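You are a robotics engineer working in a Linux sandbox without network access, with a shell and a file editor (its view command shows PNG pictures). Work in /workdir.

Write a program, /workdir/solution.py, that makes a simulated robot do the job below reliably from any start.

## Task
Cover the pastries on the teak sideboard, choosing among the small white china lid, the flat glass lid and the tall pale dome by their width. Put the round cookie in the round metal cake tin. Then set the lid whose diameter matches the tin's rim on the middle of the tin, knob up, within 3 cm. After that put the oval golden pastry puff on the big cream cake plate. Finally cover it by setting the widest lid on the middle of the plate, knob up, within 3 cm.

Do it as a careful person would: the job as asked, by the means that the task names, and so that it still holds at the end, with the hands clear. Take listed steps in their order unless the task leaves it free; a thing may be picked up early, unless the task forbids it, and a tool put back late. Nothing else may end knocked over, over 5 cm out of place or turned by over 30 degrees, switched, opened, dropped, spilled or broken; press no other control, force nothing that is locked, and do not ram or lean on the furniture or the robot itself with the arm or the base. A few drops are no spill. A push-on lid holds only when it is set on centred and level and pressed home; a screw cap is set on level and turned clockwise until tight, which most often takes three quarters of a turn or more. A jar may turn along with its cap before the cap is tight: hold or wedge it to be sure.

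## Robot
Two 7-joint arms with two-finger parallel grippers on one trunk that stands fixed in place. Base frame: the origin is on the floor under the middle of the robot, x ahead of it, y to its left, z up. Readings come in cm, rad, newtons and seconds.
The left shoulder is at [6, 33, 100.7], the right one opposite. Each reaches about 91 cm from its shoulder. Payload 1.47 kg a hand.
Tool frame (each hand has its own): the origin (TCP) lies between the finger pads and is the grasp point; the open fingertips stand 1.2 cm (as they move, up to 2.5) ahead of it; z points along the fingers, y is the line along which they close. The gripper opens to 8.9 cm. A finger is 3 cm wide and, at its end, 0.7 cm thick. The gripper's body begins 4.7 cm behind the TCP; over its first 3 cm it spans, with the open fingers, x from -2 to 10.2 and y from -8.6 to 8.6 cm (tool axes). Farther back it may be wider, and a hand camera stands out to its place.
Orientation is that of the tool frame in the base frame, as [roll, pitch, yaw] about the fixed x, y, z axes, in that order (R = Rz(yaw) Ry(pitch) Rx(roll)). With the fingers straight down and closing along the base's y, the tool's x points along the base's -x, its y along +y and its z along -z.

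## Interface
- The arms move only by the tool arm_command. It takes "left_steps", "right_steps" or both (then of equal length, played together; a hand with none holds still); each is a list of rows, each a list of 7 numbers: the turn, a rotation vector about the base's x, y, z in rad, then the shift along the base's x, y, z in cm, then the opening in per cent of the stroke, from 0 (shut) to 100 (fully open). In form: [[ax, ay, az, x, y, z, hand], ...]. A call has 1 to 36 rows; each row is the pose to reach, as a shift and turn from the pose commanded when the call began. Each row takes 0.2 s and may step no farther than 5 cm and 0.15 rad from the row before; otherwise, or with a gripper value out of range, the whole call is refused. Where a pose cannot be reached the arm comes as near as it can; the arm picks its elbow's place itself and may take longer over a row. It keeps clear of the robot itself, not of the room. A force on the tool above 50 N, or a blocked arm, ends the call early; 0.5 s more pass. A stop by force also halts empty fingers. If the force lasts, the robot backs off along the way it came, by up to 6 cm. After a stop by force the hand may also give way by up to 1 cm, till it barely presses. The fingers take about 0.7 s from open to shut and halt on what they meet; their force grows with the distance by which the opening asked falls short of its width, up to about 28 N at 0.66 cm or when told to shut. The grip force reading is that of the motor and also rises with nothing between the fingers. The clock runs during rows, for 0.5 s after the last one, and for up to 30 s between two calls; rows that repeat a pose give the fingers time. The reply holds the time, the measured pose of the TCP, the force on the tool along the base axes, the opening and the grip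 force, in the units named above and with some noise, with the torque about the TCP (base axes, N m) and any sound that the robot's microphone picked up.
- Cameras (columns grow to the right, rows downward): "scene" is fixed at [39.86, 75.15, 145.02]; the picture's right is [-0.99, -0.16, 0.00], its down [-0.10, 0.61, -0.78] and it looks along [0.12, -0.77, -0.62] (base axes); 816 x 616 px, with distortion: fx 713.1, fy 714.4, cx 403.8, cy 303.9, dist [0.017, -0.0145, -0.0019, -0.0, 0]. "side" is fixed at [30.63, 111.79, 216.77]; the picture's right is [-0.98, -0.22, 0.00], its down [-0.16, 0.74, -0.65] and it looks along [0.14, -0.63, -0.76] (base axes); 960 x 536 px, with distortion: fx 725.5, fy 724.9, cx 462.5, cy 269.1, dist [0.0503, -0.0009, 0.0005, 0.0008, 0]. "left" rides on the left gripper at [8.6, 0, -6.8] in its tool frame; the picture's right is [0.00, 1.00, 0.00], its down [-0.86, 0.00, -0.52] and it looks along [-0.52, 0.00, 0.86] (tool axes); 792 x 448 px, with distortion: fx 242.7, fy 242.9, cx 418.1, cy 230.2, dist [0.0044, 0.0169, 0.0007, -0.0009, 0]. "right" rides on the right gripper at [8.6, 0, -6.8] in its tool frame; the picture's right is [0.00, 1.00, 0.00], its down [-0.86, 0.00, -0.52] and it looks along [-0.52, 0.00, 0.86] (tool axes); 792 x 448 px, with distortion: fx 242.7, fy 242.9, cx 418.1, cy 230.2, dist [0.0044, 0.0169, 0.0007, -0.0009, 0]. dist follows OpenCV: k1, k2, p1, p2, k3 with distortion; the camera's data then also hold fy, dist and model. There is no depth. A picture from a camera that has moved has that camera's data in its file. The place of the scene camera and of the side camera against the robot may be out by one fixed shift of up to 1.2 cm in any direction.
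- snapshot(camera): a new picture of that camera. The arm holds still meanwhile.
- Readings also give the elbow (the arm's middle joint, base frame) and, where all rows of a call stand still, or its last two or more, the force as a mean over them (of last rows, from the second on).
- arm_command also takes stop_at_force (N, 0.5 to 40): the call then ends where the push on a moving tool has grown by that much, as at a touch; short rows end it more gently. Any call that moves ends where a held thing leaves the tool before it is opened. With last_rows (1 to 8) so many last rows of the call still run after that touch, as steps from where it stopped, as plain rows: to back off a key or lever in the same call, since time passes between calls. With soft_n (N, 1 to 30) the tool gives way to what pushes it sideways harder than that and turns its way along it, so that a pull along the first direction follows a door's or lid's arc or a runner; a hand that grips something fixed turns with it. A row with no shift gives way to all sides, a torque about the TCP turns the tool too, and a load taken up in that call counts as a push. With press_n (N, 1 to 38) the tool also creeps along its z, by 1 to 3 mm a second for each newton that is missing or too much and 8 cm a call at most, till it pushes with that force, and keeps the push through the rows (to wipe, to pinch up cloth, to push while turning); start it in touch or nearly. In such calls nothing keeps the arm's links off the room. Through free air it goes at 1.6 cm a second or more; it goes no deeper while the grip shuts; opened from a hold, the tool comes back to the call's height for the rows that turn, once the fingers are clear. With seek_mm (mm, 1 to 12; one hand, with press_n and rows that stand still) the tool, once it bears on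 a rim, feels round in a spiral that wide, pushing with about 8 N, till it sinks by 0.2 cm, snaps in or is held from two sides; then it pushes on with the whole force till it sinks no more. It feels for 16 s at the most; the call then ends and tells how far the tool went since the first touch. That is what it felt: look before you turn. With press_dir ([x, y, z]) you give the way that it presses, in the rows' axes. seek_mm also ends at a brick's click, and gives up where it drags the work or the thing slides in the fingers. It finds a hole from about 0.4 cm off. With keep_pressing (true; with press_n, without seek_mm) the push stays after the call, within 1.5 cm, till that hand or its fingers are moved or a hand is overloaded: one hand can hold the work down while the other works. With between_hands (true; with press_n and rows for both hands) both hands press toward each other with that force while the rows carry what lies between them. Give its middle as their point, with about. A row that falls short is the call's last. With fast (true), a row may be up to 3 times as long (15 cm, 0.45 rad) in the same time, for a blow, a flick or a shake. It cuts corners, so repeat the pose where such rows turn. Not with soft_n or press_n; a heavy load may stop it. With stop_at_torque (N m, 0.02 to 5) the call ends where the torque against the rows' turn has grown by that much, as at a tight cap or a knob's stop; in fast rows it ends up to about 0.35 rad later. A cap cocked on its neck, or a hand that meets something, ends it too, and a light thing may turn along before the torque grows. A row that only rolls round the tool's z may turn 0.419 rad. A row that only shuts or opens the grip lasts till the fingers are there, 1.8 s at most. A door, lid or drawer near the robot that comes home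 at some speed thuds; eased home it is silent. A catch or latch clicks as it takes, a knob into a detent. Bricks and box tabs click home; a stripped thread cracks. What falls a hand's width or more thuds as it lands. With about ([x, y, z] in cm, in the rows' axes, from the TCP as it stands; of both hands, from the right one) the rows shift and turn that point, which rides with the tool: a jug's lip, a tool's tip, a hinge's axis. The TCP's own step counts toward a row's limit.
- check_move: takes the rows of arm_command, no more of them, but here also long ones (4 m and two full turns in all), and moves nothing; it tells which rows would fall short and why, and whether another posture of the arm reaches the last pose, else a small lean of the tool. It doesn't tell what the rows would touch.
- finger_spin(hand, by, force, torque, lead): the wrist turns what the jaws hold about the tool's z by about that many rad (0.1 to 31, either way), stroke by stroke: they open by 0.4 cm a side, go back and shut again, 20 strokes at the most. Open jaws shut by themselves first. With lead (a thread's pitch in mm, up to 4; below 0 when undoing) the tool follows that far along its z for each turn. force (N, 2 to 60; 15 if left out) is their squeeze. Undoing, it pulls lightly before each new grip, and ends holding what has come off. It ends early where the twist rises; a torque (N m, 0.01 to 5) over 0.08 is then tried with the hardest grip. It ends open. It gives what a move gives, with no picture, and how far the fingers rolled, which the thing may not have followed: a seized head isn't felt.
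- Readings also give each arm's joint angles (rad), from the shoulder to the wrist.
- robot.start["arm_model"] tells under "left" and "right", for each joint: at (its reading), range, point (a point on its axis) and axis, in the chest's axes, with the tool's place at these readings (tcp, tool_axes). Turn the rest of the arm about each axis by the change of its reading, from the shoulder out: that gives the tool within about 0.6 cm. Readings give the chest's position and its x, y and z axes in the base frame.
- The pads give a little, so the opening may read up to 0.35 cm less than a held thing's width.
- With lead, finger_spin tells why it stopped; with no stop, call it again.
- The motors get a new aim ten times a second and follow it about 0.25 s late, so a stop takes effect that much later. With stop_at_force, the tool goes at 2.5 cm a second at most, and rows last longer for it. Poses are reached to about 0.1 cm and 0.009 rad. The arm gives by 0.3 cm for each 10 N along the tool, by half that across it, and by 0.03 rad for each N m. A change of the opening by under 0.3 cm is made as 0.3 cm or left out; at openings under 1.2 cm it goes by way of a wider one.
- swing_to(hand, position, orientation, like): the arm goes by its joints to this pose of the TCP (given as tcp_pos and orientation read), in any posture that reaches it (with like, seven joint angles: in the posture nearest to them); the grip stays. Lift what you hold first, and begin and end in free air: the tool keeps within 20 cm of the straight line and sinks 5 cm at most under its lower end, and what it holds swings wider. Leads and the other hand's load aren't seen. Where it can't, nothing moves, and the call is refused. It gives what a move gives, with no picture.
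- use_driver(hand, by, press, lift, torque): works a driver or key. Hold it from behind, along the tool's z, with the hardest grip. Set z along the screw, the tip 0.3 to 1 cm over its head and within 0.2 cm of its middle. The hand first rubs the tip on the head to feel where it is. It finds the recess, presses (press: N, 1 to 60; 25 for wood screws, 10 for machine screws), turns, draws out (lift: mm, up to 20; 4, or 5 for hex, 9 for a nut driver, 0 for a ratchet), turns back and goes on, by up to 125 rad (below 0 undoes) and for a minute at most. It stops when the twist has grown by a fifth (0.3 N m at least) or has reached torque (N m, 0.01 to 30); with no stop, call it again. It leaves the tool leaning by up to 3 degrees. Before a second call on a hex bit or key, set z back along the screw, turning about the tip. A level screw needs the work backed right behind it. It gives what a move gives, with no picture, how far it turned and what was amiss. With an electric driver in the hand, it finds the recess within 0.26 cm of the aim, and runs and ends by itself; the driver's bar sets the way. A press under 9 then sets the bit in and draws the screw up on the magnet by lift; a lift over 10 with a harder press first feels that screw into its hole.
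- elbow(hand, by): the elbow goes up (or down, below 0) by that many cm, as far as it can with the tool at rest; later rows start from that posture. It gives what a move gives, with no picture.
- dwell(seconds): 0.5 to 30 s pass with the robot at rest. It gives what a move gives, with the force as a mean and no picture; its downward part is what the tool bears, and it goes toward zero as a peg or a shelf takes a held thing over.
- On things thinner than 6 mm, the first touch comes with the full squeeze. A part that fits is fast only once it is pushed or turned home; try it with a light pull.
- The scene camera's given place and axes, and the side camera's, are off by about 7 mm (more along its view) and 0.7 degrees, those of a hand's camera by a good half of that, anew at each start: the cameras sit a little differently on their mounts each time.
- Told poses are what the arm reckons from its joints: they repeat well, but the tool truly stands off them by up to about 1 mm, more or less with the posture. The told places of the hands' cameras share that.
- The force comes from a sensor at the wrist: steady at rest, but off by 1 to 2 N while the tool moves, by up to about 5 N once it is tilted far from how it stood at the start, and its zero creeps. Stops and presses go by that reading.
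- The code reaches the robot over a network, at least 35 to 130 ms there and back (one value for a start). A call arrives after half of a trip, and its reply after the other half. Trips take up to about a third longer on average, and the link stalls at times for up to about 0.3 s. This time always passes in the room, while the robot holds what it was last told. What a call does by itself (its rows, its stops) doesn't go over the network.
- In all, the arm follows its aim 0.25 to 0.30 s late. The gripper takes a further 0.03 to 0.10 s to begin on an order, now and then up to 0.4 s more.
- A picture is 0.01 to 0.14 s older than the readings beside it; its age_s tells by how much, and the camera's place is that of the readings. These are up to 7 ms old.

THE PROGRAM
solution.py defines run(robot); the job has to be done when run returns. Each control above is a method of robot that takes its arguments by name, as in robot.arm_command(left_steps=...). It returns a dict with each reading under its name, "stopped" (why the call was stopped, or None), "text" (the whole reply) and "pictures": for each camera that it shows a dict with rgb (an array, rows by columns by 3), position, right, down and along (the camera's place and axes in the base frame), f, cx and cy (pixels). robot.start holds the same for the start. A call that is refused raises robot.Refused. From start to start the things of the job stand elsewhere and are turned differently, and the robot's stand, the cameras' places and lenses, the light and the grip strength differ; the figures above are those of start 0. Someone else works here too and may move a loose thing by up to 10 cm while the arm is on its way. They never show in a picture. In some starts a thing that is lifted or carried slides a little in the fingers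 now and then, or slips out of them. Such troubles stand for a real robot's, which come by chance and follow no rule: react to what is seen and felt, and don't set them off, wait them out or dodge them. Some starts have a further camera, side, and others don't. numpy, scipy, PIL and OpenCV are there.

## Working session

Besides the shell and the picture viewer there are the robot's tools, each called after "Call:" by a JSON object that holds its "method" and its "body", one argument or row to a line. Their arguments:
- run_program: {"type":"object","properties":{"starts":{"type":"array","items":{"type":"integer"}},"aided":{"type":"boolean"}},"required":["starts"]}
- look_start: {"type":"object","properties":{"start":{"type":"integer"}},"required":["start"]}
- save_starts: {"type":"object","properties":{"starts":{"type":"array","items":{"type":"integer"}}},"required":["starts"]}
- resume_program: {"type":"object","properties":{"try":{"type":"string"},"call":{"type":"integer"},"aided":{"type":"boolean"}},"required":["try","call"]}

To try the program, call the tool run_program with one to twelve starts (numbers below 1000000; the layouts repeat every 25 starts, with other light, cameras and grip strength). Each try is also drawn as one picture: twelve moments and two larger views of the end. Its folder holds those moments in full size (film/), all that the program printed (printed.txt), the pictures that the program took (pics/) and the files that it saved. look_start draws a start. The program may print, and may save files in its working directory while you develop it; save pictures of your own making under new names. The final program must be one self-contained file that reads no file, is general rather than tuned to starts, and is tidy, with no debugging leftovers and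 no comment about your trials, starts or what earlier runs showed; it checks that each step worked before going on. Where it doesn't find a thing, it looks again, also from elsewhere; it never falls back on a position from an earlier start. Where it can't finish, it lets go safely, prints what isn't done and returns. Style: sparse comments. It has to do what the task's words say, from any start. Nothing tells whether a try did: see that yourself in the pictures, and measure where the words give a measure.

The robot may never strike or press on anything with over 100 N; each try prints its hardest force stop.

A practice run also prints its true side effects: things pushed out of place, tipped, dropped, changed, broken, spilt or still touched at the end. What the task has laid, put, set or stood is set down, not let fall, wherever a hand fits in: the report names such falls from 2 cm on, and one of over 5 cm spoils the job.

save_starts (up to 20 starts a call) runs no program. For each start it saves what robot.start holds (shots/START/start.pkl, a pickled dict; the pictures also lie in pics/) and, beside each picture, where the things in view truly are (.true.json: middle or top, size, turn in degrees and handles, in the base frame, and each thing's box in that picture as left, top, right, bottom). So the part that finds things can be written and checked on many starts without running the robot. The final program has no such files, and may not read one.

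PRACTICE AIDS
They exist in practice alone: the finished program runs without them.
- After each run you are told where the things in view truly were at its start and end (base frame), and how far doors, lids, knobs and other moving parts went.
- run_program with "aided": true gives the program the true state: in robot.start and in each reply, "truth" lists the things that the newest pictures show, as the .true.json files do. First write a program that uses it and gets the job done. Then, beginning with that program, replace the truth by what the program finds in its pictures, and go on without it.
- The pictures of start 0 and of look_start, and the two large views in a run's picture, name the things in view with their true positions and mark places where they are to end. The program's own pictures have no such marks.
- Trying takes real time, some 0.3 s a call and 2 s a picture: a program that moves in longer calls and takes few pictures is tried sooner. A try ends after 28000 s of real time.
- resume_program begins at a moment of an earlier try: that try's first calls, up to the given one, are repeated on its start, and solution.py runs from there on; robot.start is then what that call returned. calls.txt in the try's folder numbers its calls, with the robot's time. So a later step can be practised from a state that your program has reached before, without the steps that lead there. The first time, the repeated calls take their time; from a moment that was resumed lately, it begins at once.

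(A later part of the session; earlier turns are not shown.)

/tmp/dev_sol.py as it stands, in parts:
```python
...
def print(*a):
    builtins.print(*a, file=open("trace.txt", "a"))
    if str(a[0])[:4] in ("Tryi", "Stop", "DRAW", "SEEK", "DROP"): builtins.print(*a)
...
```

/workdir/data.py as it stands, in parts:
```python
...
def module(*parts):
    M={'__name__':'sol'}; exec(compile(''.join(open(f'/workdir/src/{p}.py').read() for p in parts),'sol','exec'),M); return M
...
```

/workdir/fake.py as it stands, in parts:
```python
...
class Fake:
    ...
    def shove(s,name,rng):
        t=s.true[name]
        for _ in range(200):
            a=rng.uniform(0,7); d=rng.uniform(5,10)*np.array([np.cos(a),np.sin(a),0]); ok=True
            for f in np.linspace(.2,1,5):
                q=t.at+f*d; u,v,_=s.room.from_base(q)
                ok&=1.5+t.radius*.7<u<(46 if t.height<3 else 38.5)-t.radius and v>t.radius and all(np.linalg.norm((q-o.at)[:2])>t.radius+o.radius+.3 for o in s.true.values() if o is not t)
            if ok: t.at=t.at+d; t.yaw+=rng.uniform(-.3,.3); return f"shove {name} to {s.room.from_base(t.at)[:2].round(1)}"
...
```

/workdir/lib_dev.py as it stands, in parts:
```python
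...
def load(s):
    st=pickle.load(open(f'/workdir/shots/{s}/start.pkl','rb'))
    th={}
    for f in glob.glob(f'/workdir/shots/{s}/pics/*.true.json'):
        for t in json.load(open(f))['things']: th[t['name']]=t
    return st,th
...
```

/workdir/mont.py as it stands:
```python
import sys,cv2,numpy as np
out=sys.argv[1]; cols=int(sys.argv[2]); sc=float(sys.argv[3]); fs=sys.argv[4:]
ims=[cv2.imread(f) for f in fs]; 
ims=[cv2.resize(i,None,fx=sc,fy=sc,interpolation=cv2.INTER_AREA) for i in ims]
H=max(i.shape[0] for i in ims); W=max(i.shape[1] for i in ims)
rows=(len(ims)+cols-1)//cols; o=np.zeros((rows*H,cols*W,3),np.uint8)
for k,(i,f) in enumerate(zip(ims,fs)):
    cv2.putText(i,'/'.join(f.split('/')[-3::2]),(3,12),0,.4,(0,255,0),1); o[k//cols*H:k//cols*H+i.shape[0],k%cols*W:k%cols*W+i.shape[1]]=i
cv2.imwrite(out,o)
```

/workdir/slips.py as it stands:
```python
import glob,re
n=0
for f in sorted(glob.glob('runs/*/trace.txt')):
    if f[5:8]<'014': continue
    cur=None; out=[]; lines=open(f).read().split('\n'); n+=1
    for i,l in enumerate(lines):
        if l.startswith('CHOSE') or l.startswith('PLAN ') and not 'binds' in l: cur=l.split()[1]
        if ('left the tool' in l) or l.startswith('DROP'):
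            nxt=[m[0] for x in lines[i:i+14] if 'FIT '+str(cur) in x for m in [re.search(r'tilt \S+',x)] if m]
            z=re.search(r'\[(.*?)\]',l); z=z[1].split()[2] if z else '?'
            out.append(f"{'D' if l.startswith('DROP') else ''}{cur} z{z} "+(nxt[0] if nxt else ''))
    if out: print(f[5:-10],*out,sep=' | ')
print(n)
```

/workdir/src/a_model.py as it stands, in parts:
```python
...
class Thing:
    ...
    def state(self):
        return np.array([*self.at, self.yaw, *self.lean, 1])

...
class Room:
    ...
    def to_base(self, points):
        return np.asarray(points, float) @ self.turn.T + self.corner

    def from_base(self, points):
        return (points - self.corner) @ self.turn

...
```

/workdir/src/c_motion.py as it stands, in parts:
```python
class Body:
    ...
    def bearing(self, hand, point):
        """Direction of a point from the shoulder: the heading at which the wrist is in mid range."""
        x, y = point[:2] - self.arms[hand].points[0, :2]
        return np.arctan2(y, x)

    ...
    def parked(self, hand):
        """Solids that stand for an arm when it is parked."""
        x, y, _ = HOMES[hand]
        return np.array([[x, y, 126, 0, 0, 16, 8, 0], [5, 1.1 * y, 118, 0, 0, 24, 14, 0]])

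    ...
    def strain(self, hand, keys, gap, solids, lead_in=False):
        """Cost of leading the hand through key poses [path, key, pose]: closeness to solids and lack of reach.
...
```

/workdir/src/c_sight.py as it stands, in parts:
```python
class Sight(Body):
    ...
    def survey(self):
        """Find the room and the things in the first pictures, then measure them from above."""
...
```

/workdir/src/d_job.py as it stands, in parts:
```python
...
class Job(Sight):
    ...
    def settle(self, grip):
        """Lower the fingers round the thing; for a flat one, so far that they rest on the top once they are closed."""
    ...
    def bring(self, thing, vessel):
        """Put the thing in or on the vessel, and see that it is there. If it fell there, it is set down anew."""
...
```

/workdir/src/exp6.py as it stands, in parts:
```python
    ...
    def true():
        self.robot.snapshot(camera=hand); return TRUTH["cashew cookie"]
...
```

```bash
cd /workdir; p=runs/035_start1011/pics; python mont.py m.png 3 0.62 $p/009_left.png $p/014_left.png $p/016_left.png $p/028_right.png $p/036_right.png $p/041_right.png $p/053_right.png $p/067_right.png $p/076_right.png; python - <<'EOF'
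import json,numpy as np
from scipy.spatial.transform import Rotation as R
p='runs/035_start1011/pics/'
for f in ['009_left','014_left','016_left','028_right','032_right','036_right','041_right','053_right','058_right','062_right','067_right','076_right','085_right']:
    j=json.load(open(p+f+'.json'))
    r,d,a=(np.array(j[k]) for k in('right','down','along'))
    y=r; x=-0.856*d-0.517*a; z=-0.517*d+0.856*a
    tcp=np.array(j['position'])-8.6*x+6.8*z
    print(f,tcp.round(1),'tilt',np.degrees(np.arcsin(x[2])).round(),'head',np.degrees(np.arctan2(x[1],x[0])).round())
EOF
python ckg.py 020; python slips.py
```

```text
009_left [ 60.6 -10.   95.4] tilt -4.0 head 126.0
014_left [63.  -9.6 88.3] tilt -4.0 head 127.0
016_left [62.8 -9.3 96.2] tilt -4.0 head 127.0
028_right [56.8 -7.5 94.1] tilt 35.0 head -101.0
032_right [55.8 -9.5 95.5] tilt 15.0 head -80.0
036_right [ 56.4 -10.8  88.5] tilt 15.0 head -81.0
041_right [ 56.6 -11.2  85.5] tilt 15.0 head -80.0
053_right [ 63.4   5.  101. ] tilt 15.0 head -45.0
058_right [61.   3.4 95.7] tilt -5.0 head -133.0
062_right [62.5  3.2 88.7] tilt -4.0 head -133.0
067_right [62.7  3.3 85.6] tilt -5.0 head -133.0
076_right [64.1  5.2 93. ] tilt -5.0 head -133.0
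085_right [63.8  5.  96. ] tilt -4.0 head -133.0
026_start310 tilt   26 gap 4.84 6.3N in  0.04 side -0.11 z 83.04 yaw 1 12.0s 
026_start315 tilt    9 gap 4.97 9.9N in  0.51 side -0.07 z 82.98 yaw 10 11.5s 
028_start109 tilt  -16 gap 4.74 10.2N in  0.46 side  0.09 z 83.38 yaw 23 2.6s SLIP
028_start109 tilt  -16 gap 4.85 7.1N in  0.45 side  0.06 z 83.04 yaw 3 5.3s SLIP
028_start219 tilt   17 gap 5.0 10.9N in  0.41 side -0.06 z 83.05 yaw 15 12.8s 
028_start410 tilt   24 gap 4.91 8.4N in  0.27 side -0.15 z 83.06 yaw 7 4.6s SLIP
028_start410 tilt   25 gap 4.89 6.1N in  0.18 side -0.09 z 83.06 yaw 5 13.6s 
030_start410 tilt   25 gap 4.84 8.0N in  0.09 side  0.02 z 83.06 yaw 3 2.6s SLIP
030_start410 tilt   24 gap 4.89 5.4N in  0.28 side -0.13 z 83.04 yaw 24 4.3s SLIP
030_start410 tilt   23 gap 4.84 7.5N in  0.08 side -0.07 z 83.03 yaw 1 6.9s SLIP
030_start412 tilt  -17 gap 4.84 7.2N in  0.10 side  0.12 z 83.09 yaw 29 14.4s 
014_start46 | puff z89.03 tilt 0 | dome z101.56 tilt 0
016_start104 | puff z97.9 tilt 0
016_start108 | puff z97.6 
016_start122 | glass z96.74 tilt 6 | puff z87.23 tilt 0 | puff z? tilt 0 | puff z87.9 tilt 0 | puff z86.18 tilt 0 | puff z89.21 tilt 0
018_start0 | Dcookie z90.39 tilt 0 | Dglass z91.46 tilt 17 | Dpuff z94.77 tilt 0 | Ddome z94.83 tilt 16
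018_start13 | Dcookie z90.36 tilt 0 | Dglass z91.38 tilt 0 | Dpuff z94.85 tilt 173 | Ddome z94.8 tilt 3
018_start22 | Dcookie z90.47 tilt 0 | Dglass z91.4 tilt 0 | Dpuff z94.84 tilt 81 | Ddome z94.87 tilt 32
018_start5 | Dcookie z90.39 tilt 0 | Dpuff z94.75 tilt 34 | Ddome z94.81 tilt 23
019_start0 | puff z86.09 tilt 12 | Dpuff z90.94 tilt 12
019_start1 | Dpuff z86.16 tilt 0 | Ddome z92.34 tilt 19
019_start13 | Ddome z88.01 tilt 1
019_start3 | Dcookie z90.44 tilt 0 | Dglass z90.37 tilt 0 | Dpuff z93.47 tilt 0 | Ddome z94.87 tilt 26
024_start13 | dome z98.89 tilt 0
026_start306 | puff z86.12 tilt 0
028_start109 | cookie z86.06 tilt 0 | cookie z88.14 tilt 0 | cookie z93.15 tilt 0
028_start219 | puff z86.62 tilt 0 | puff z95.1 tilt 180
028_start308 | dome z99.32 tilt 0
028_start410 | cookie z93.31 tilt 0 | puff z87.32 tilt 0
030_start308 | puff z85.56 tilt 0
030_start402 | puff z85.54 tilt 0
030_start410 | cookie z88.28 tilt 0 | cookie z86.82 tilt 0 | cookie z93.31 tilt 0
030_start412 | puff z86.86 tilt 0
030_start423 | puff z86.54 tilt 0 | puff z? tilt 0
032_start35 | None z87.36  | None z88.29  | None z85.73 
032_start410 | None z86.3 
53
```

View /workdir/m.png

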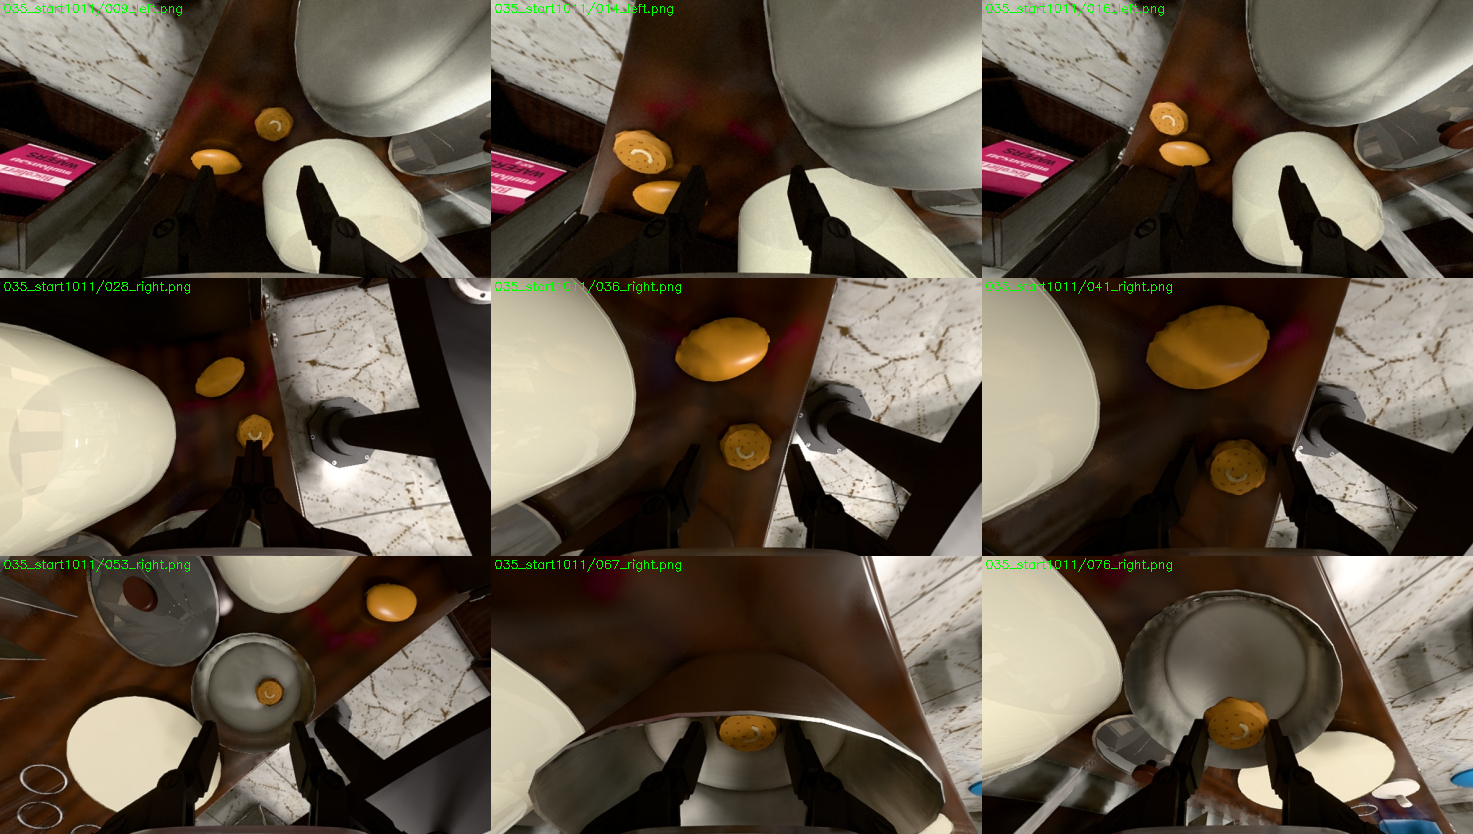

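```bash
cd /workdir; cat fake.py; cat fq.sh; python - <<'EOF'
import json,glob,numpy as np
for r in sorted(glob.glob('runs/03[345]_*')):
    out=[]
    for f in sorted(glob.glob(r+'/pics/*_left.json')+glob.glob(r+'/pics/*_right.json')):
        j=json.load(open(f))
        rr,d,a=(np.array(j[k]) for k in('right','down','along'))
        x=-0.856*d-0.517*a; z=-0.517*d+0.856*a
        tcp=np.array(j['position'])-8.6*x+6.8*z
        if tcp[2]<86.2: out.append(f"{f.split('/')[-1][4]}{np.degrees(np.arcsin(x[2])):.0f}@{tcp[0]:.0f},{tcp[1]:.0f},{tcp[2]:.1f}")
    print(r[-4:],*out)
EOF
```

```text
"""Kinematic stand-in for the simulator: fake.py [-m SEED] [-q] starts..."""
import sys,time,copy,os,io,contextlib,re,numpy as np
from lib_dev import load
from data import module,true_room,TRUE,base
from scipy.spatial.transform import Rotation as Rot
K={}; exec(open('/workdir/parts/kin0.py').read(),K)
class Fake:
    class Refused(Exception): pass
    def __init__(s,n,M):
        s.M=M; st,th=load(n); s.start=dict(st); s.room=M['Room'](*true_room(th)); s.true={}
        S=dict(zip(TRUE,[None,None,(59,0),(63,25),(79,1),(72.7,-19),(52,42)]))
        for t in M['known_things']():
            if S[t.name]: t.at=s.room.to_base([S[t.name][0]-45.5,S[t.name][1]+30.7,83])
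            else: t.at=np.r_[th[TRUE[t.name]]['centre'][:2],83]; t.yaw=np.radians(th[TRUE[t.name]]['yaw'])
            s.true[t.name]=t
        s.k={h:K['Kin'](st,h) for h in('left','right')}; s.q={h:np.array(st[h+'_joint angles']) for h in s.k}; s.g={h:8.88 for h in s.k}; s.held={h:None for h in s.k}; s.t=0
        s.arms={h:M['Arm'](st,h) for h in s.k}; s.worst={}; s.job=None
    def low(s,k,v,*tag):
        if v<s.worst.get(k,(99,))[0]: s.worst[k]=(round(float(v),1),*tag)
    def read(s,stop=None):
        r={'time':s.t,'stopped':stop}
        for h in s.k:
            p,R,_,_=s.k[h].fk(s.q[h]); r[h+'_tcp_pos']=p[0].tolist(); r[h+'_orientation']=Rot.from_matrix(R[0]).as_euler('xyz').tolist(); r[h+'_joint angles']=s.q[h].tolist(); r[h+'_finger_gap']=round(s.g[h],2); r[h+'_finger_force']=8*bool(s.held[h])
        return r
    def arm_command(s,left_steps=None,right_steps=None,stop_at_force=None,press_n=None,press_dir=None):
        h='left' if left_steps else 'right'; rows=np.array(left_steps or right_steps); k=s.k[h]; p0,R0=[a[0] for a in k.fk(s.q[h])[:2]]; M=s.M; stop=None
        assert len(rows)<=36; prev=np.zeros(7); j=s.job
        for row in rows:
            assert np.linalg.norm(row[3:6]-prev[3:6])<=5 and (Rot.from_rotvec(row[:3])*Rot.from_rotvec(prev[:3]).inv()).magnitude()<=.15,(row,prev)
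            if press_n: s.drag.at=s.drag.at+(row-prev)[3:6]*[1,1,0]
            s.t+=max(.2,np.linalg.norm(row[3:6]-prev[3:6])/2.5 if stop_at_force else 0); prev=row
            s.q[h]=k.ik(p0+row[3:6],Rot.from_rotvec(row[:3]).as_matrix()@R0,s.q[h],6)[0][0]; p,R=[a[0] for a in k.fk(s.q[h])[:2]]
            g=row[6]/100*8.88; tip=p+R[:,2]*M['fingertip'](s.g[h]); hd=np.arctan2(R[1,0],R[0,0])
            if s.held[h] and g>s.g[h]+.01: s.held[h]=None
            if not s.held[h]:
                if g<s.g[h]-.2:
                    for t in s.true.values():
                        if t.pinch and np.linalg.norm(t.at+[0,0,t.pinch[2]]-p)<3 and g<t.span(hd): s.held[h]=(t,R.T@(t.at+[0,0,t.pinch[2]]-p),t.yaw-hd); g=t.span(hd); s.R0=R; s.at0=t.at
                s.g[h]=g
            else:
                t,o,y=s.held[h]; t.at=p+R@o-[0,0,t.pinch[2]]; t.yaw=hd+y; s.low('brink',s.room.from_base(t.at)[0],t.name)
                if t.knob and not stop_at_force:
                    a=np.arange(48)*np.pi/24; turn=R@s.R0.T; rim=p+R@o+(np.c_[t.radius*np.cos(a),t.radius*np.sin(a),0*a]-[0,0,t.pinch[2]])@turn.T
                    for u in s.true.values():
                        for x,y,z,_,_,hh,rr,_ in (u.solids() if u is not t else []):
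                            d=np.hypot(rim[:,0]-x,rim[:,1]-y)-rr
                            if np.linalg.norm(t.at-s.at0)>2.5:
                                s.low('over',np.where(d<0,rim[:,2]-z-hh,9).min(),t.name,u.name); s.low('side',np.where(rim[:,2]<z+hh,d,9).min(),t.name,u.name)
                    if t.height<3:
                        pts=np.r_[rim+turn@[0,0,.6],p+R@o+(np.c_[5.3*np.cos(a),5.3*np.sin(a),0*a+1.2]-[0,0,t.pinch[2]])@turn.T]; s.low('roof',np.where(s.room.from_base(pts)[:,0]>37.0,87.5-pts[:,2],9).min())
                if stop_at_force and t.at[2]<{'cookie':83.3,'glass lid':89}.get(t.name,84.1): stop='touch'
            if stop_at_force and tip[2]-1.5*abs(R[2,0])<83: stop='touch'
            if stop_at_force and s.g[h]<.1:
                for t in s.true.values():
                    if np.linalg.norm((t.at-tip)[:2])<t.radius+1 and tip[2]-1.5*abs(R[2,0])<t.at[2]+t.height: stop='touch'; s.drag=t
            mid,rad=s.arms[h].spheres(s.arms[h].forward(s.q[h][None]),s.g[h]); cl=[(M['outside'](*gp)-rad).min() for gp in s.room.gaps(mid,s.room.furniture)]
            s.low('furn',min(cl),int(np.argmin(cl)),'b%d'%np.argmin((M['outside'](*list(s.room.gaps(mid,s.room.furniture))[int(np.argmin(cl))])-rad)),getattr(s,'target','-'),'t%.0f'%s.t,'held'*bool(s.held[h]))
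            for t in s.true.values():
                if t is not s.true.get(getattr(s,'target',None)): s.low('thing',min((M['outside'](*gp)-rad).min() for gp in s.room.gaps(mid,np.array(t.solids()))),t.name)
            o=M['other'](h); m2,r2=s.arms[o].spheres(s.arms[o].forward(s.q[o][None]),s.g[o]); s.low('arm',(np.linalg.norm(mid[0][:,None]-m2[0],axis=2)-rad[:,None]-r2).min())
            if stop: break
        s.t+=.6; return s.read(stop)
    def shove(s,name,rng):
        t=s.true[name]
        for _ in range(200):
            a=rng.uniform(0,7); d=rng.uniform(5,10)*np.array([np.cos(a),np.sin(a),0]); ok=True
            for f in np.linspace(.2,1,5):
                q=t.at+f*d; u,v,_=s.room.from_base(q)
                ok&=1.5+t.radius*.7<u<(46 if t.height<3 else 38.5)-t.radius and v>t.radius and all(np.linalg.norm((q-o.at)[:2])>t.radius+o.radius+.3 for o in s.true.values() if o is not t)
            if ok: t.at=t.at+d; t.yaw+=rng.uniform(-.3,.3); return f"shove {name} to {s.room.from_base(t.at)[:2].round(1)}"
if __name__=='__main__':
    A=sys.argv[1:]; seed=int(A.pop(A.index('-m')+1)) if '-m' in A else None
    for n in [int(a) for a in A if a[0]!='-']:
        M=module('a_model','b_view','c_motion','c_sight','d_job'); M['time']=time; exec(open('/workdir/src/aided_tail.py').read(),M); r=Fake(n,M); J=M['Job']; rng=np.random.default_rng([n,seed or 0]); shoved=set()
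        J.view=lambda *a:None; J.fit=lambda self,t,*a:(r.true[t.name].state(),1,1 if t.at is not None and np.linalg.norm(t.at-r.true[t.name].at)<.5 else 0)
        J.find_room=lambda self,v:setattr(self,'room',r.room); J.align_with_things=lambda *a:None
        ap=J.approach
        def approach(self,g):
            if seed is not None and g.thing.name not in shoved: shoved.add(g.thing.name); print('PLAN',r.shove(g.thing.name,rng))
            return ap(self,g)
        J.approach=approach; br=J.try_once
        def once(self,t,*a): r.target=t.name; return br(self,t,*a)
        J.try_once=once; do=J.draw_out
        def draw(self,t,g): print('PLAN DRAW'); return do(self,t,g)
        cl=J.clearing
        def clearing(self,t): g=cl(self,t); print(f'PLAN CLEAR {t.name} {np.linalg.norm(g-t.at):.0f}'); return g
        J.clearing=clearing
        J.draw_out=draw
        j=J(r); r.job=j; t0=time.process_time(); o=io.StringIO()
        try:
            with contextlib.redirect_stdout(o): j.do()
        except M["Stuck"] as e: o.write(f'STUCK {e}\n')
        L=[re.sub(r' cpu .*|aside \[.*?\] |PLAN ','',l) for l in o.getvalue().splitlines()]
        print(f'== {n} t={r.t:.0f} cpu={time.process_time()-t0:.0f}',*(f"{k}{v}" for k,v in r.worst.items()))
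        if '-q' in A:
            print('     ',*(l.replace('CHOSE ','')+' |' for l in L if l[:4] in('CHOS','DRAW','STUC','Tryi','CLEA')))
        else: print('\n'.join(L))
#!/bin/bash
export OMP_NUM_THREADS=1 OPENBLAS_NUM_THREADS=1
cd /workdir; python fake.py -q "$@" $(seq 0 12) > /tmp/f1.txt 2>&1 & python fake.py -q "$@" $(seq 13 24) > /tmp/f2.txt 2>&1; wait; cat /tmp/f1.txt /tmp/f2.txt | paste - - | sed 's/  */ /g; s/\t//; s/glass lid/gl/g; s/cookie/ck/g; s/[(),'"'"']/ /g; s/  */ /g'
1010 r24@37,-47,85.8 r25@30,-43,85.7 r39@22,-50,86.0 r31@27,-45,85.9
1012 l19@56,-22,85.5 l-1@52,-17,85.1 l27@49,-25,86.0
1019 l10@60,-11,85.3 l13@62,-14,85.3 l39@64,-24,86.2
1022 l1@50,-15,85.1 l-6@52,-17,85.7
1023 l2@49,-11,85.2 l32@58,-18,85.8 l-6@52,-12,85.8
1000 l1@53,-13,85.0 l-15@51,-23,85.7 l-15@51,-23,85.8
1001 l-5@52,-22,85.2 l-8@45,-25,85.8
1002 l-6@60,-14,85.2 l-23@58,-25,85.7 l13@57,-18,86.1
1003 l1@52,-8,85.1 l-16@50,-19,86.1
1004 l2@55,-15,85.1
1005 l1@54,-10,85.1 l36@57,-18,85.7 l9@53,-12,85.8
1006 l1@50,-11,85.1 l33@50,-24,86.1
1007 l1@50,-16,85.1 l19@52,-17,86.1
1008 l19@59,-19,85.6 l0@51,-14,85.2 l-25@50,-25,85.5 l-24@50,-25,85.6 l4@52,-16,85.8
1009 l5@43,-23,85.2
1011 r15@57,-11,85.5 r-5@63,3,85.6 r50@60,-19,85.7 l2@57,-13,85.9
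1013 l3@51,-21,85.1 l35@46,-29,86.1
1014 l-3@59,-12,85.1 l-11@52,-22,86.0
1015 l10@62,-15,85.3
1016 l-1@57,-14,85.0 l-12@51,-23,86.0 l-12@51,-23,85.8
1017 l1@51,-12,85.1 l-17@50,-23,85.3 l4@52,-17,85.8
1018 l1@53,-13,85.2 l-11@57,-23,86.2 l-7@52,-16,85.9
1020 l2@52,-19,85.1 l-12@47,-28,86.0
1021 l-3@52,-20,85.2 l20@47,-22,86.0
1024 l2@56,-14,85.1 l21@53,-22,86.0
```

```bash
cd /workdir; cat > upmap.py <<'EOF'
import sys,time,numpy as np
from fake import *
for n in map(int,sys.argv[1:]):
    M=module('a_model','b_view','c_motion','c_sight','d_job'); r=Fake(n,M); j=M['Job'](r); r.job=j; j.room=r.room
    for t in j.things: t.settle(r.true[t.name].state())
    ck=j.things[0]; print('L',n,'cookie',j.room.from_base(ck.at).round(1)[:2],'puff',j.room.from_base(j.things[1].at).round(1)[:2])
    print('v\\u',*[f'{u:8d}' for u in range(3,22,3)])
    for v in range(6,33,3):
        row=[]
        for u in range(3,22,3):
            ck.at=j.room.to_base([u,v,83])
            if any(np.linalg.norm((ck.at-o.at)[:2])<o.radius+2.5 for o in j.things[2:]): row.append('       .'); continue
            vals=[]
            for h in ('left','right'):
                solids=np.r_[j.solids(ck),j.parked(M['other'](h))]; easy=j.bearing(h,ck.at)
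                def cost(tr):
                    p=M['grip_pose'](ck,ck.at,0,tr[:,1],tr[:,0],4.9,0)
                    return j.strain(h,np.stack([p+6*M['UP'],p],1),6.5,solids,True)
                vals.append(M['search'](cost,[easy-3,-.12],[easy+3,.12],size=48)[1])
            row.append('%4d/%-3d'%tuple(min(999,x) for x in vals))
        print('%3d'%v,*row)
EOF
export OMP_NUM_THREADS=1; (python upmap.py 10 19 > /tmp/u1.txt &  python upmap.py 11 12 > /tmp/u2.txt; wait); cat /tmp/u1.txt /tmp/u2.txt
```

```text
L 10 cookie [ 5.5 15. ] puff [5.9 5.9]
v\u        3        6        9       12       15       18       21
  6  999/999  999/999  999/999  999/999  999/999        .        .
  9  999/999  999/999  999/999  999/999        .        .        .
 12  999/999  999/999  999/999  999/999        .        .        .
 15  999/999  999/999  999/999  999/999        .        .        .
 18  999/999  999/999  999/999  999/999  999/595        .        .
 21  999/999  999/999        .        .        .        .        .
 24  999/999        .        .        .        .        .        .
 27        .        .        .        .        .        .        .
 30        .        .        .        .        .        .        .
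L 19 cookie [10.2 16.5] puff [8.5 5.7]
v\u        3        6        9       12       15       18       21
  6  999/999  999/999  999/999  999/999  999/999        .        .
  9  803/862  999/999  999/999  999/999        .        .        .
 12  263/547  806/913  999/999  999/999        .        .        .
 15    1/250  318/579  999/525  999/511        .        .        .
 18    0/36    19/38   557/39   999/59   999/83         .        .
 21    0/7      9/5          .        .        .        .        .
 24    0/0          .        .        .        .        .        .
 27        .        .        .        .        .        .        .
 30        .        .        .        .        .        .        .
L 11 cookie [12.4 16.6] puff [9.1 7. ]
v\u        3        6        9       12       15       18       21
  6  902/999  632/999  942/999  999/999  999/999        .        .
  9  248/999  201/999  346/999  999/999        .        .        .
 12    6/867    8/999   45/999  406/999        .        .        .
 15    0/582    0/721    7/710   43/575        .        .        .
 18    0/123    0/102    7/71    35/68    62/94         .        .
 21    0/14     1/9          .        .        .        .        .
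 24    0/0          .        .        .        .        .        .
 27        .        .        .        .        .        .        .
 30        .        .        .        .        .        .        .
L 12 cookie [10.4 13.7] puff [ 3.8 10. ]
v\u        3        6        9       12       15       18       21
  6  999/999  999/999  999/999  999/999  999/999        .        .
  9  441/999  730/999  999/999  999/999        .        .        .
 12   96/999  407/999  553/999  999/999        .        .        .
 15    8/670   11/839   55/793  385/675        .        .        .
 18    0/192    0/290    9/163   43/69   494/80         .        .
 21    0/23     1/15         .        .        .        .        .
 24    0/1          .        .        .        .        .        .
 27        .        .        .        .        .        .        .
 30        .        .        .        .        .        .        .
```

```bash
cd /workdir; cat src/exp5.py src/exp6.py; for r in runs/031_* runs/032_*; do echo == $r; cut -c1-170 $r/printed.txt | head -40; done
```

```text
# development only: set the glass lid deep against the blind first
_survey = Job.survey
def survey(self):
    _survey(self)
    lid = self.things[5]
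    k = int(abs(self.robot.start["left_tcp_pos"][0]) * 100) % 3
    for u in (35.0, [36.0, 36.3, 36.2][k]):
        goal = self.room.to_base([u, [31.7, 35.5, 38][k], TOP])
        grip, cost = self.choose_grip(lid, lid.at + [0, 0, 0.01])
        grip.shy = 0.6 if u == 35 else 1.0
        if self.approach(grip):
            self.lift(grip, [lid.at + [0, 0, 1.5], goal + [0, 0, 1.0]])
            self.lower(grip, grip.pose(goal)[2]); self.release()
        self.find(lid, self.views()); print("DRAWN", self.room.from_base(lid.at), TRUTH[TRUE[lid.name]]["centre"])
Job.survey = survey
NO_SIDE = True


def do(self):
    self.survey(); ck = self.things[0]; hand = self.hand; self.take_up(hand)
    grip, _ = self.choose_grip(ck, self.things[2].seat(ck))
    def true():
        self.robot.snapshot(camera=hand); return TRUTH["cashew cookie"]
    self.asked[hand] = 6.5; self.travel(hand, grip.hover()); home = ck.at.copy()
    for off in OFFS:
        t = true(); ck.at = np.r_[t["centre"][:2], TOP]; c = ck.at.copy()
        h = np.array([np.cos(grip.heading), np.sin(grip.heading), 0]) * np.sign(grip.tilt)
        ck.at = c - off * h
        self.asked[hand] = 6.5; self.move(hand, backed_off(grip.pose(ck.at), 2, 1)); self.settle(grip); self.held = grip; self.pinch(grip)
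        p0 = self.pose(hand); out = f"RES off {off} tilt {np.degrees(p0[4]):.0f} gap {self.gap(hand)} {self.squeeze(hand)}N:"; t0 = self.reading["time"]
        for k in range(6):
            p = grip.pose(home) + (1.05 if k == 0 else 2.6) * UP; p[:2] += (k % 2) * np.array([2.5, -2.0]); p[5] += 0.3 * (k % 2)
            self.move(hand, [p] * 2, stride=0.5 if k == 0 else 1.5)
            t = true(); rel = np.array(t["centre"]) - self.pose(hand)[:3] - (c + [0, 0, 0.4] - p0[:3])
            out += f" | {self.reading['time'] - t0:.0f}s x{rel @ h:.1f} z{rel[2]:.1f} a{t['tilt']} {self.squeeze(hand):.0f}N"
            if not self.holds(grip): out += " SLIP"; break
        builtins.print(out)
        self.move(hand, grip.pose(home) + (0.2 if self.holds(grip) else 3) * UP, stride=0.5); self.set_gap(hand, 6.5); self.held = None; self.move(hand, backed_off(self.pose(hand), 2, 1))
Job.do = do
OFFS = [0, 0.2, -0.3, 0, 0.2, -0.3, 0, -0.6]
NO_SIDE = True
== runs/031_start35
RES off 0 tilt 25 gap 4.96 9.2N: | 2s x-0.0 z-0.0 a0 9N | 4s x-0.0 z0.0 a0 8N | 7s x0.0 z0.0 a0 8N | 9s x-0.0 z-0.0 a0 9N | 11s x-0.0 z0.1 a0 8N | 13s x-0.0 z0.0 a0 9N | 
RES off 0 tilt 25 gap 4.92 9.0N: | 2s x-0.0 z0.1 a1 9N | 4s x0.0 z0.0 a0 8N | 6s x-0.0 z0.1 a0 9N | 9s x0.0 z0.1 a0 9N | 11s x0.0 z0.1 a0 8N | 13s x-0.0 z0.0 a0 9N | 16s 
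RES off -0.3 tilt 25 gap 4.88 8.5N: | 2s x0.0 z0.1 a0 8N | 4s x0.0 z0.0 a0 8N | 6s x0.1 z0.1 a0 8N | 9s x0.0 z0.1 a0 8N | 11s x-0.0 z0.1 a0 8N | 13s x0.1 z0.0 a0 8N | 16s
RES off -0.3 tilt 25 gap 4.88 7.3N: | 2s x0.0 z0.1 a0 8N | 4s x-0.1 z0.1 a0 7N | 6s x-0.0 z0.0 a0 7N | 9s x-0.1 z0.1 a0 7N | 11s x0.0 z0.0 a0 7N | 13s x-0.0 z0.0 a0 6N | 
RES off -0.15 tilt 25 gap 4.92 8.3N: | 2s x0.0 z0.0 a0 8N | 4s x-0.0 z0.1 a0 8N | 6s x0.0 z0.1 a1 8N | 9s x0.1 z0.1 a0 8N | 11s x0.0 z0.1 a0 8N | 13s x0.0 z0.0 a2 7N | 16
RES off 0.15 tilt 25 gap 4.88 5.8N: | 2s x-0.0 z0.1 a1 6N | 4s x-0.1 z0.1 a0 6N | 7s x-0.1 z0.1 a0 6N | 9s x-0.1 z0.1 a0 6N | 11s x-0.1 z0.1 a0 6N | 14s x-0.1 z0.0 a0 5N 
RES off 0.3 tilt 25 gap 4.84 7.4N: | 2s x0.1 z0.1 a1 7N | 4s x0.0 z0.1 a1 7N | 6s x-0.0 z0.0 a0 8N | 9s x-0.0 z0.1 a0 7N | 11s x-0.0 z0.1 a0 8N | 13s x0.1 z0.1 a0 7N | 16
RES off -0.5 tilt 25 gap 4.84 5.1N: | 2s x-0.0 z0.0 a0 5N | 4s x0.1 z0.0 a1 5N | 7s x0.0 z0.1 a0 5N | 9s x-0.0 z0.1 a1 4N | 11s x-0.1 z0.1 a0 5N | 14s x0.0 z0.0 a1 5N | 1
RES off -0.7 tilt 25 gap 4.84 10.0N: | 2s x-0.1 z0.0 a0 10N | 4s x-0.0 z0.0 a0 10N | 6s x-0.1 z0.0 a0 10N | 9s x-0.0 z0.1 a0 10N | 11s x-0.0 z0.0 a0 10N | 13s x-0.1 z0.0 
== runs/031_start410
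RES off 0 tilt 25 gap 4.84 7.8N: | 2s x0.1 z0.0 a1 7N | 4s x-0.0 z0.1 a0 7N | 7s x0.0 z0.1 a1 8N | 9s x0.1 z0.0 a0 8N | 11s x0.0 z0.1 a1 7N | 14s x-0.0 z0.1 a0 8N | 16s x
RES off 0 tilt 25 gap 4.84 6.3N: | 2s x0.0 z0.0 a0 6N | 4s x0.0 z0.1 a1 6N | 6s x-0.0 z0.1 a0 6N | 9s x-0.0 z0.1 a0 6N | 11s x-0.0 z0.0 a0 7N | 14s x0.0 z0.1 a1 6N | 16s 
RES off -0.3 tilt 25 gap 4.84 6.4N: | 2s x0.0 z0.1 a0 6N | 4s x0.0 z0.1 a0 7N | 6s x-0.1 z0.1 a1 6N | 9s x0.0 z0.1 a0 7N | 11s x0.0 z-0.0 a0 6N | 14s x0.0 z0.0 a0 6N | 16
RES off -0.3 tilt 25 gap 4.84 6.0N: | 2s x-0.1 z0.1 a0 6N | 4s x-0.1 z0.1 a0 6N | 6s x0.0 z0.1 a0 6N | 9s x0.0 z0.0 a0 6N | 11s x0.0 z0.0 a0 6N | 14s x0.0 z0.1 a0 6N | 16
RES off -0.15 tilt 25 gap 4.84 6.3N: | 2s x0.1 z0.0 a1 7N | 4s x0.1 z0.0 a1 6N | 6s x0.0 z0.0 a0 6N | 9s x0.1 z0.1 a0 7N | 11s x0.1 z0.0 a1 6N | 13s x0.0 z0.0 a0 6N | 16s
RES off 0.15 tilt 25 gap 4.84 6.4N: | 2s x0.1 z0.0 a0 6N | 4s x0.0 z0.0 a1 6N | 7s x-0.0 z0.1 a0 7N | 9s x-0.1 z-0.0 a5 6N | 11s x0.0 z-0.0 a4 6N | 14s x0.0 z0.0 a5 6N | 
RES off 0.3 tilt 25 gap 4.84 5.7N: | 2s x0.0 z0.1 a0 5N | 4s x0.0 z0.1 a1 5N | 6s x0.0 z0.1 a0 5N | 9s x-0.1 z0.1 a0 6N | 11s x0.0 z0.1 a0 5N | 14s x0.0 z0.1 a0 6N | 16s 
RES off -0.5 tilt 25 gap 4.84 5.6N: | 2s x-0.1 z0.1 a0 5N | 4s x0.0 z0.1 a1 5N | 7s x-0.1 z0.0 a0 5N | 9s x-0.1 z0.0 a4 6N | 11s x-0.1 z0.1 a4 5N | 14s x0.0 z0.1 a4 5N | 
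RES off -0.7 tilt 25 gap 4.84 7.4N: | 2s x0.0 z0.0 a1 8N | 4s x0.1 z0.1 a0 8N | 7s x0.0 z0.0 a1 8N | 9s x0.1 z0.1 a1 8N | 11s x0.1 z0.1 a1 7N | 14s x0.0 z0.1 a0 8N | 16s 
== runs/032_start35
RES off 0 tilt 25 gap 4.88 6.7N: | 1s x-0.0 z0.0 a0 6N | 3s x-0.0 z0.1 a0 7N | 4s x-0.1 z0.1 a0 6N | 6s x0.0 z0.1 a0 6N | 7s x0.1 z0.0 a0 6N | 9s x0.1 z0.1 a1 6N
RES off 0.2 tilt 25 gap 4.88 5.4N: | 1s x0.1 z0.1 a1 5N | 3s x0.0 z0.0 a0 5N | 4s x0.1 z0.1 a1 4N | 6s x0.0 z0.1 a0 5N | 7s x0.1 z0.1 a0 5N | 9s x0.1 z0.1 a0 5N
RES off -0.3 tilt 25 gap 4.84 5.7N: | 1s x-0.1 z0.1 a0 6N | 3s x0.0 z0.0 a3 6N | 4s x-0.1 z0.1 a4 5N | 6s x-0.0 z0.1 a3 6N | 7s x-0.1 z0.1 a4 5N | 9s x-0.1 z0.1 a4 5N
RES off 0 tilt 26 gap 5.0 14.0N: | 2s x0.0 z0.1 a0 13N | 4s x0.0 z0.1 a1 14N | 5s x0.0 z0.1 a0 13N | 6s x0.1 z0.1 a0 14N | 8s x-0.0 z0.0 a0 13N | 10s x-0.0 z0.1 a1 11N
RES off 0.2 tilt 25 gap 4.96 10.3N: | 1s x-0.0 z0.1 a0 10N | 3s x-0.0 z0.1 a0 10N | 4s x-1.0 z-2.6 a0 0N SLIP
RES off -0.3 tilt 25 gap 4.96 8.7N: | 2s x0.1 z0.0 a0 8N | 3s x0.1 z0.0 a1 8N | 5s x0.0 z0.1 a0 9N | 6s x0.1 z0.1 a1 8N | 8s x0.1 z0.0 a0 8N | 9s x0.1 z0.0 a1 8N
RES off 0 tilt 25 gap 5.0 11.4N: | 1s x-0.2 z0.0 a2 9N | 3s x-0.3 z0.1 a1 8N | 4s x-0.4 z0.0 a2 8N | 6s x-0.3 z0.1 a1 8N | 7s x-0.4 z0.1 a2 7N | 9s x-0.3 z0.1 a4 8N
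RES off -0.6 tilt 25 gap 4.84 5.8N: | 2s x0.1 z-0.0 a0 6N | 3s x0.1 z0.0 a4 6N | 4s x0.1 z0.0 a3 7N | 6s x0.0 z-0.0 a7 6N | 7s x-0.0 z0.0 a7 6N | 9s x0.0 z-0.0 a7 6N
== runs/032_start410
RES off 0 tilt 25 gap 3.0 0.5N: | 1s x-4.8 z-0.5 a0 0N SLIP
RES off 0.2 tilt 26 gap 2.8 0.1N: | 4s x-4.7 z2.1 a0 0N SLIP
RES off -0.3 tilt 25 gap 2.8 0.2N: | 4s x-4.6 z1.8 a0 0N SLIP
RES off 0 tilt 25 gap 2.8 0.1N: | 4s x-5.2 z1.8 a0 0N SLIP
RES off 0.2 tilt 26 gap 2.8 0.1N: | 4s x-5.5 z1.9 a0 0N SLIP
RES off -0.3 tilt 26 gap 2.8 0.0N: | 4s x-4.6 z0.4 a0 0N SLIP
RES off 0 tilt 25 gap 2.8 0.0N: | 4s x-5.1 z1.0 a0 0N SLIP
RES off -0.6 tilt 25 gap 4.48 6.0N: | 2s x-0.4 z-0.0 a0 0N SLIP
```

```bash
cd /workdir; cat > ckfake.py <<'EOF'
"""Cookie step only, in the stand-in: ckfake.py seeds(comma) layouts..."""
import sys,time,io,contextlib,numpy as np
from fake import *
seeds=[None if s=='n' else int(s) for s in sys.argv[1].split(',')]
for n in map(int,sys.argv[2:]):
  for seed in seeds:
    M=module('a_model','b_view','c_motion','c_sight','d_job'); r=Fake(n,M); J=M['Job']; rng=np.random.default_rng([n,seed or 0]); out=[]; shoved=[]
    J.view=lambda *a:None; J.fit=lambda self,t,*a:(r.true[t.name].state(),1,1 if t.at is not None and np.linalg.norm(t.at-r.true[t.name].at)<.5 else 0)
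    J.find_room=lambda self,v:setattr(self,'room',r.room); J.align_with_things=lambda *a:None
    ap,do,li,de=J.approach,J.draw_out,J.lift,J.deliver
    def approach(self,g):
        if seed is not None and not shoved: shoved.append(1); out.append(str(r.shove('tin' if seed>=100 else 'cookie',rng)).replace('shove ',''))
        return ap(self,g)
    def draw(self,t,g): out.append('slide'); return do(self,t,g)
    def lift(self,g): out.append(f"{g.hand[0]}{np.degrees(g.tilt):.0f}@{r.room.from_base(g.thing.at)[:2].round().astype(int)}"); return li(self,g)
    def deliver(self,g,v): de(self,g,v); out.append(f"short{g.short:.1f}"+' SLANT'*bool(abs(g.tilt)>.16))
    J.approach,J.draw_out,J.lift,J.deliver=approach,draw,lift,deliver
    j=J(r); r.job=j; r.target='cookie'
    try:
        with contextlib.redirect_stdout(io.StringIO()) as o: j.survey(); j.bring(j.things[0],j.things[2])
    except M['Stuck'] as e: out.append(f'STUCK {e}')
    print(n,seed,*out,'| furn',r.worst['furn'][0],'thing',*r.worst['thing'][:2],o.getvalue().replace('\n',';'),flush=True)
EOF
cat > ck.sh <<'EOF'
#!/bin/bash
export OMP_NUM_THREADS=1 OPENBLAS_NUM_THREADS=1
cd /workdir; python ckfake.py $1 $(seq 0 12) > /tmp/c1.txt 2>&1 & python ckfake.py $1 $(seq 13 24) > /tmp/c2.txt 2>&1; wait; cat /tmp/c1.txt /tmp/c2.txt > $2
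EOF
chmod +x ck.sh; nproc; time ./ck.sh n,1,2,3,100 /tmp/before.txt; grep -c . /tmp/before.txt; grep -E "SLANT|STUCK|Error" /tmp/before.txt
```

```text
2
125
1 None l-9@[11 14] short0.1 SLANT | furn 0.8 thing 0.8 tin 
1 2 cookie to [10.4  7.7] l-14@[10  8] l-10@[12 12] short0.1 SLANT | furn 0.8 thing 0.9 tin 
1 100 tin to [12.8 25.6] slide slide l17@[13  9] short0.0 SLANT | furn 0.8 thing -0.3 dome Trying again: the cookie is out of reach;
9 3 cookie to [6.9 9.3] l-19@[7 9] short0.6 SLANT | furn 0.0 thing 0.1 puff 
9 100 tin to [10.5 25.7] l15@[ 4 13] l-17@[ 5 11] short0.4 SLANT | furn 0.0 thing -0.2 puff 
10 None r26@[ 6 15] short0.0 SLANT | furn 2.2 thing 1.0 tin 
10 1 cookie to [ 9.1 18.6] r22@[ 9 19] r22@[ 6 17] short0.0 SLANT | furn 2.3 thing 1.1 tin 
10 2 cookie to [ 6.9 20.2] r23@[ 7 20] r22@[ 6 17] short0.0 SLANT | furn 2.5 thing 1.1 tin 
10 3 cookie to [12.1 16. ] r-29@[12 16] r-26@[ 6 17] short0.3 SLANT | furn 2.2 thing -0.1 dome 
10 100 tin to [ 8.1 29.3] r27@[ 6 15] short0.0 SLANT | furn 3.2 thing 0.3 tin 
12 None l-15@[10 14] short0.3 SLANT | furn 4.0 thing 0.4 tin 
12 1 cookie to [11.9  6.6] l-25@[12  7] l-9@[11 15] short0.1 SLANT | furn 1.7 thing 0.6 tin 
12 2 cookie to [12.6  7. ] l-26@[13  7] l-10@[11 15] short0.1 SLANT | furn 1.9 thing 0.2 dome 
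12 100 tin to [ 8.5 25.7] slide l21@[12 10] short0.0 SLANT | furn -0.3 thing -0.5 tin 
15 None l10@[11 16] short0.0 SLANT | furn 6.6 thing 0.9 dome 
15 100 tin to [ 7.9 31.5] l11@[11 16] short0.0 SLANT | furn 6.7 thing 0.8 dome 
16 100 tin to [ 8.7 29.1] l-9@[12 17] short0.1 SLANT | furn 3.4 thing 0.3 dome 
19 None l17@[10 17] l15@[ 6 16] short0.0 SLANT | furn 4.3 thing 0.7 tin 
19 1 cookie to [14.2 13.3] l27@[14 13] l15@[ 6 17] short0.0 SLANT | furn 5.8 thing -0.1 dome 
19 2 cookie to [ 3.8 17.7] l13@[ 4 18] l13@[ 6 17] short0.0 SLANT | furn 4.4 thing 0.8 tin 
19 3 cookie to [ 5.7 11.5] l16@[ 6 12] l15@[ 6 16] short0.0 SLANT | furn 3.2 thing 1.0 tin 
19 100 tin to [ 7.8 35.6] l17@[10 17] l11@[ 8 18] short0.0 SLANT | furn 8.0 thing 1.2 tin 
20 2 cookie to [10.7 11.9] l-10@[11 12] short0.0 SLANT | furn 2.2 thing 0.1 puff 
real	4m40.109s
user	7m33.410s
sys	0m3.083s
```

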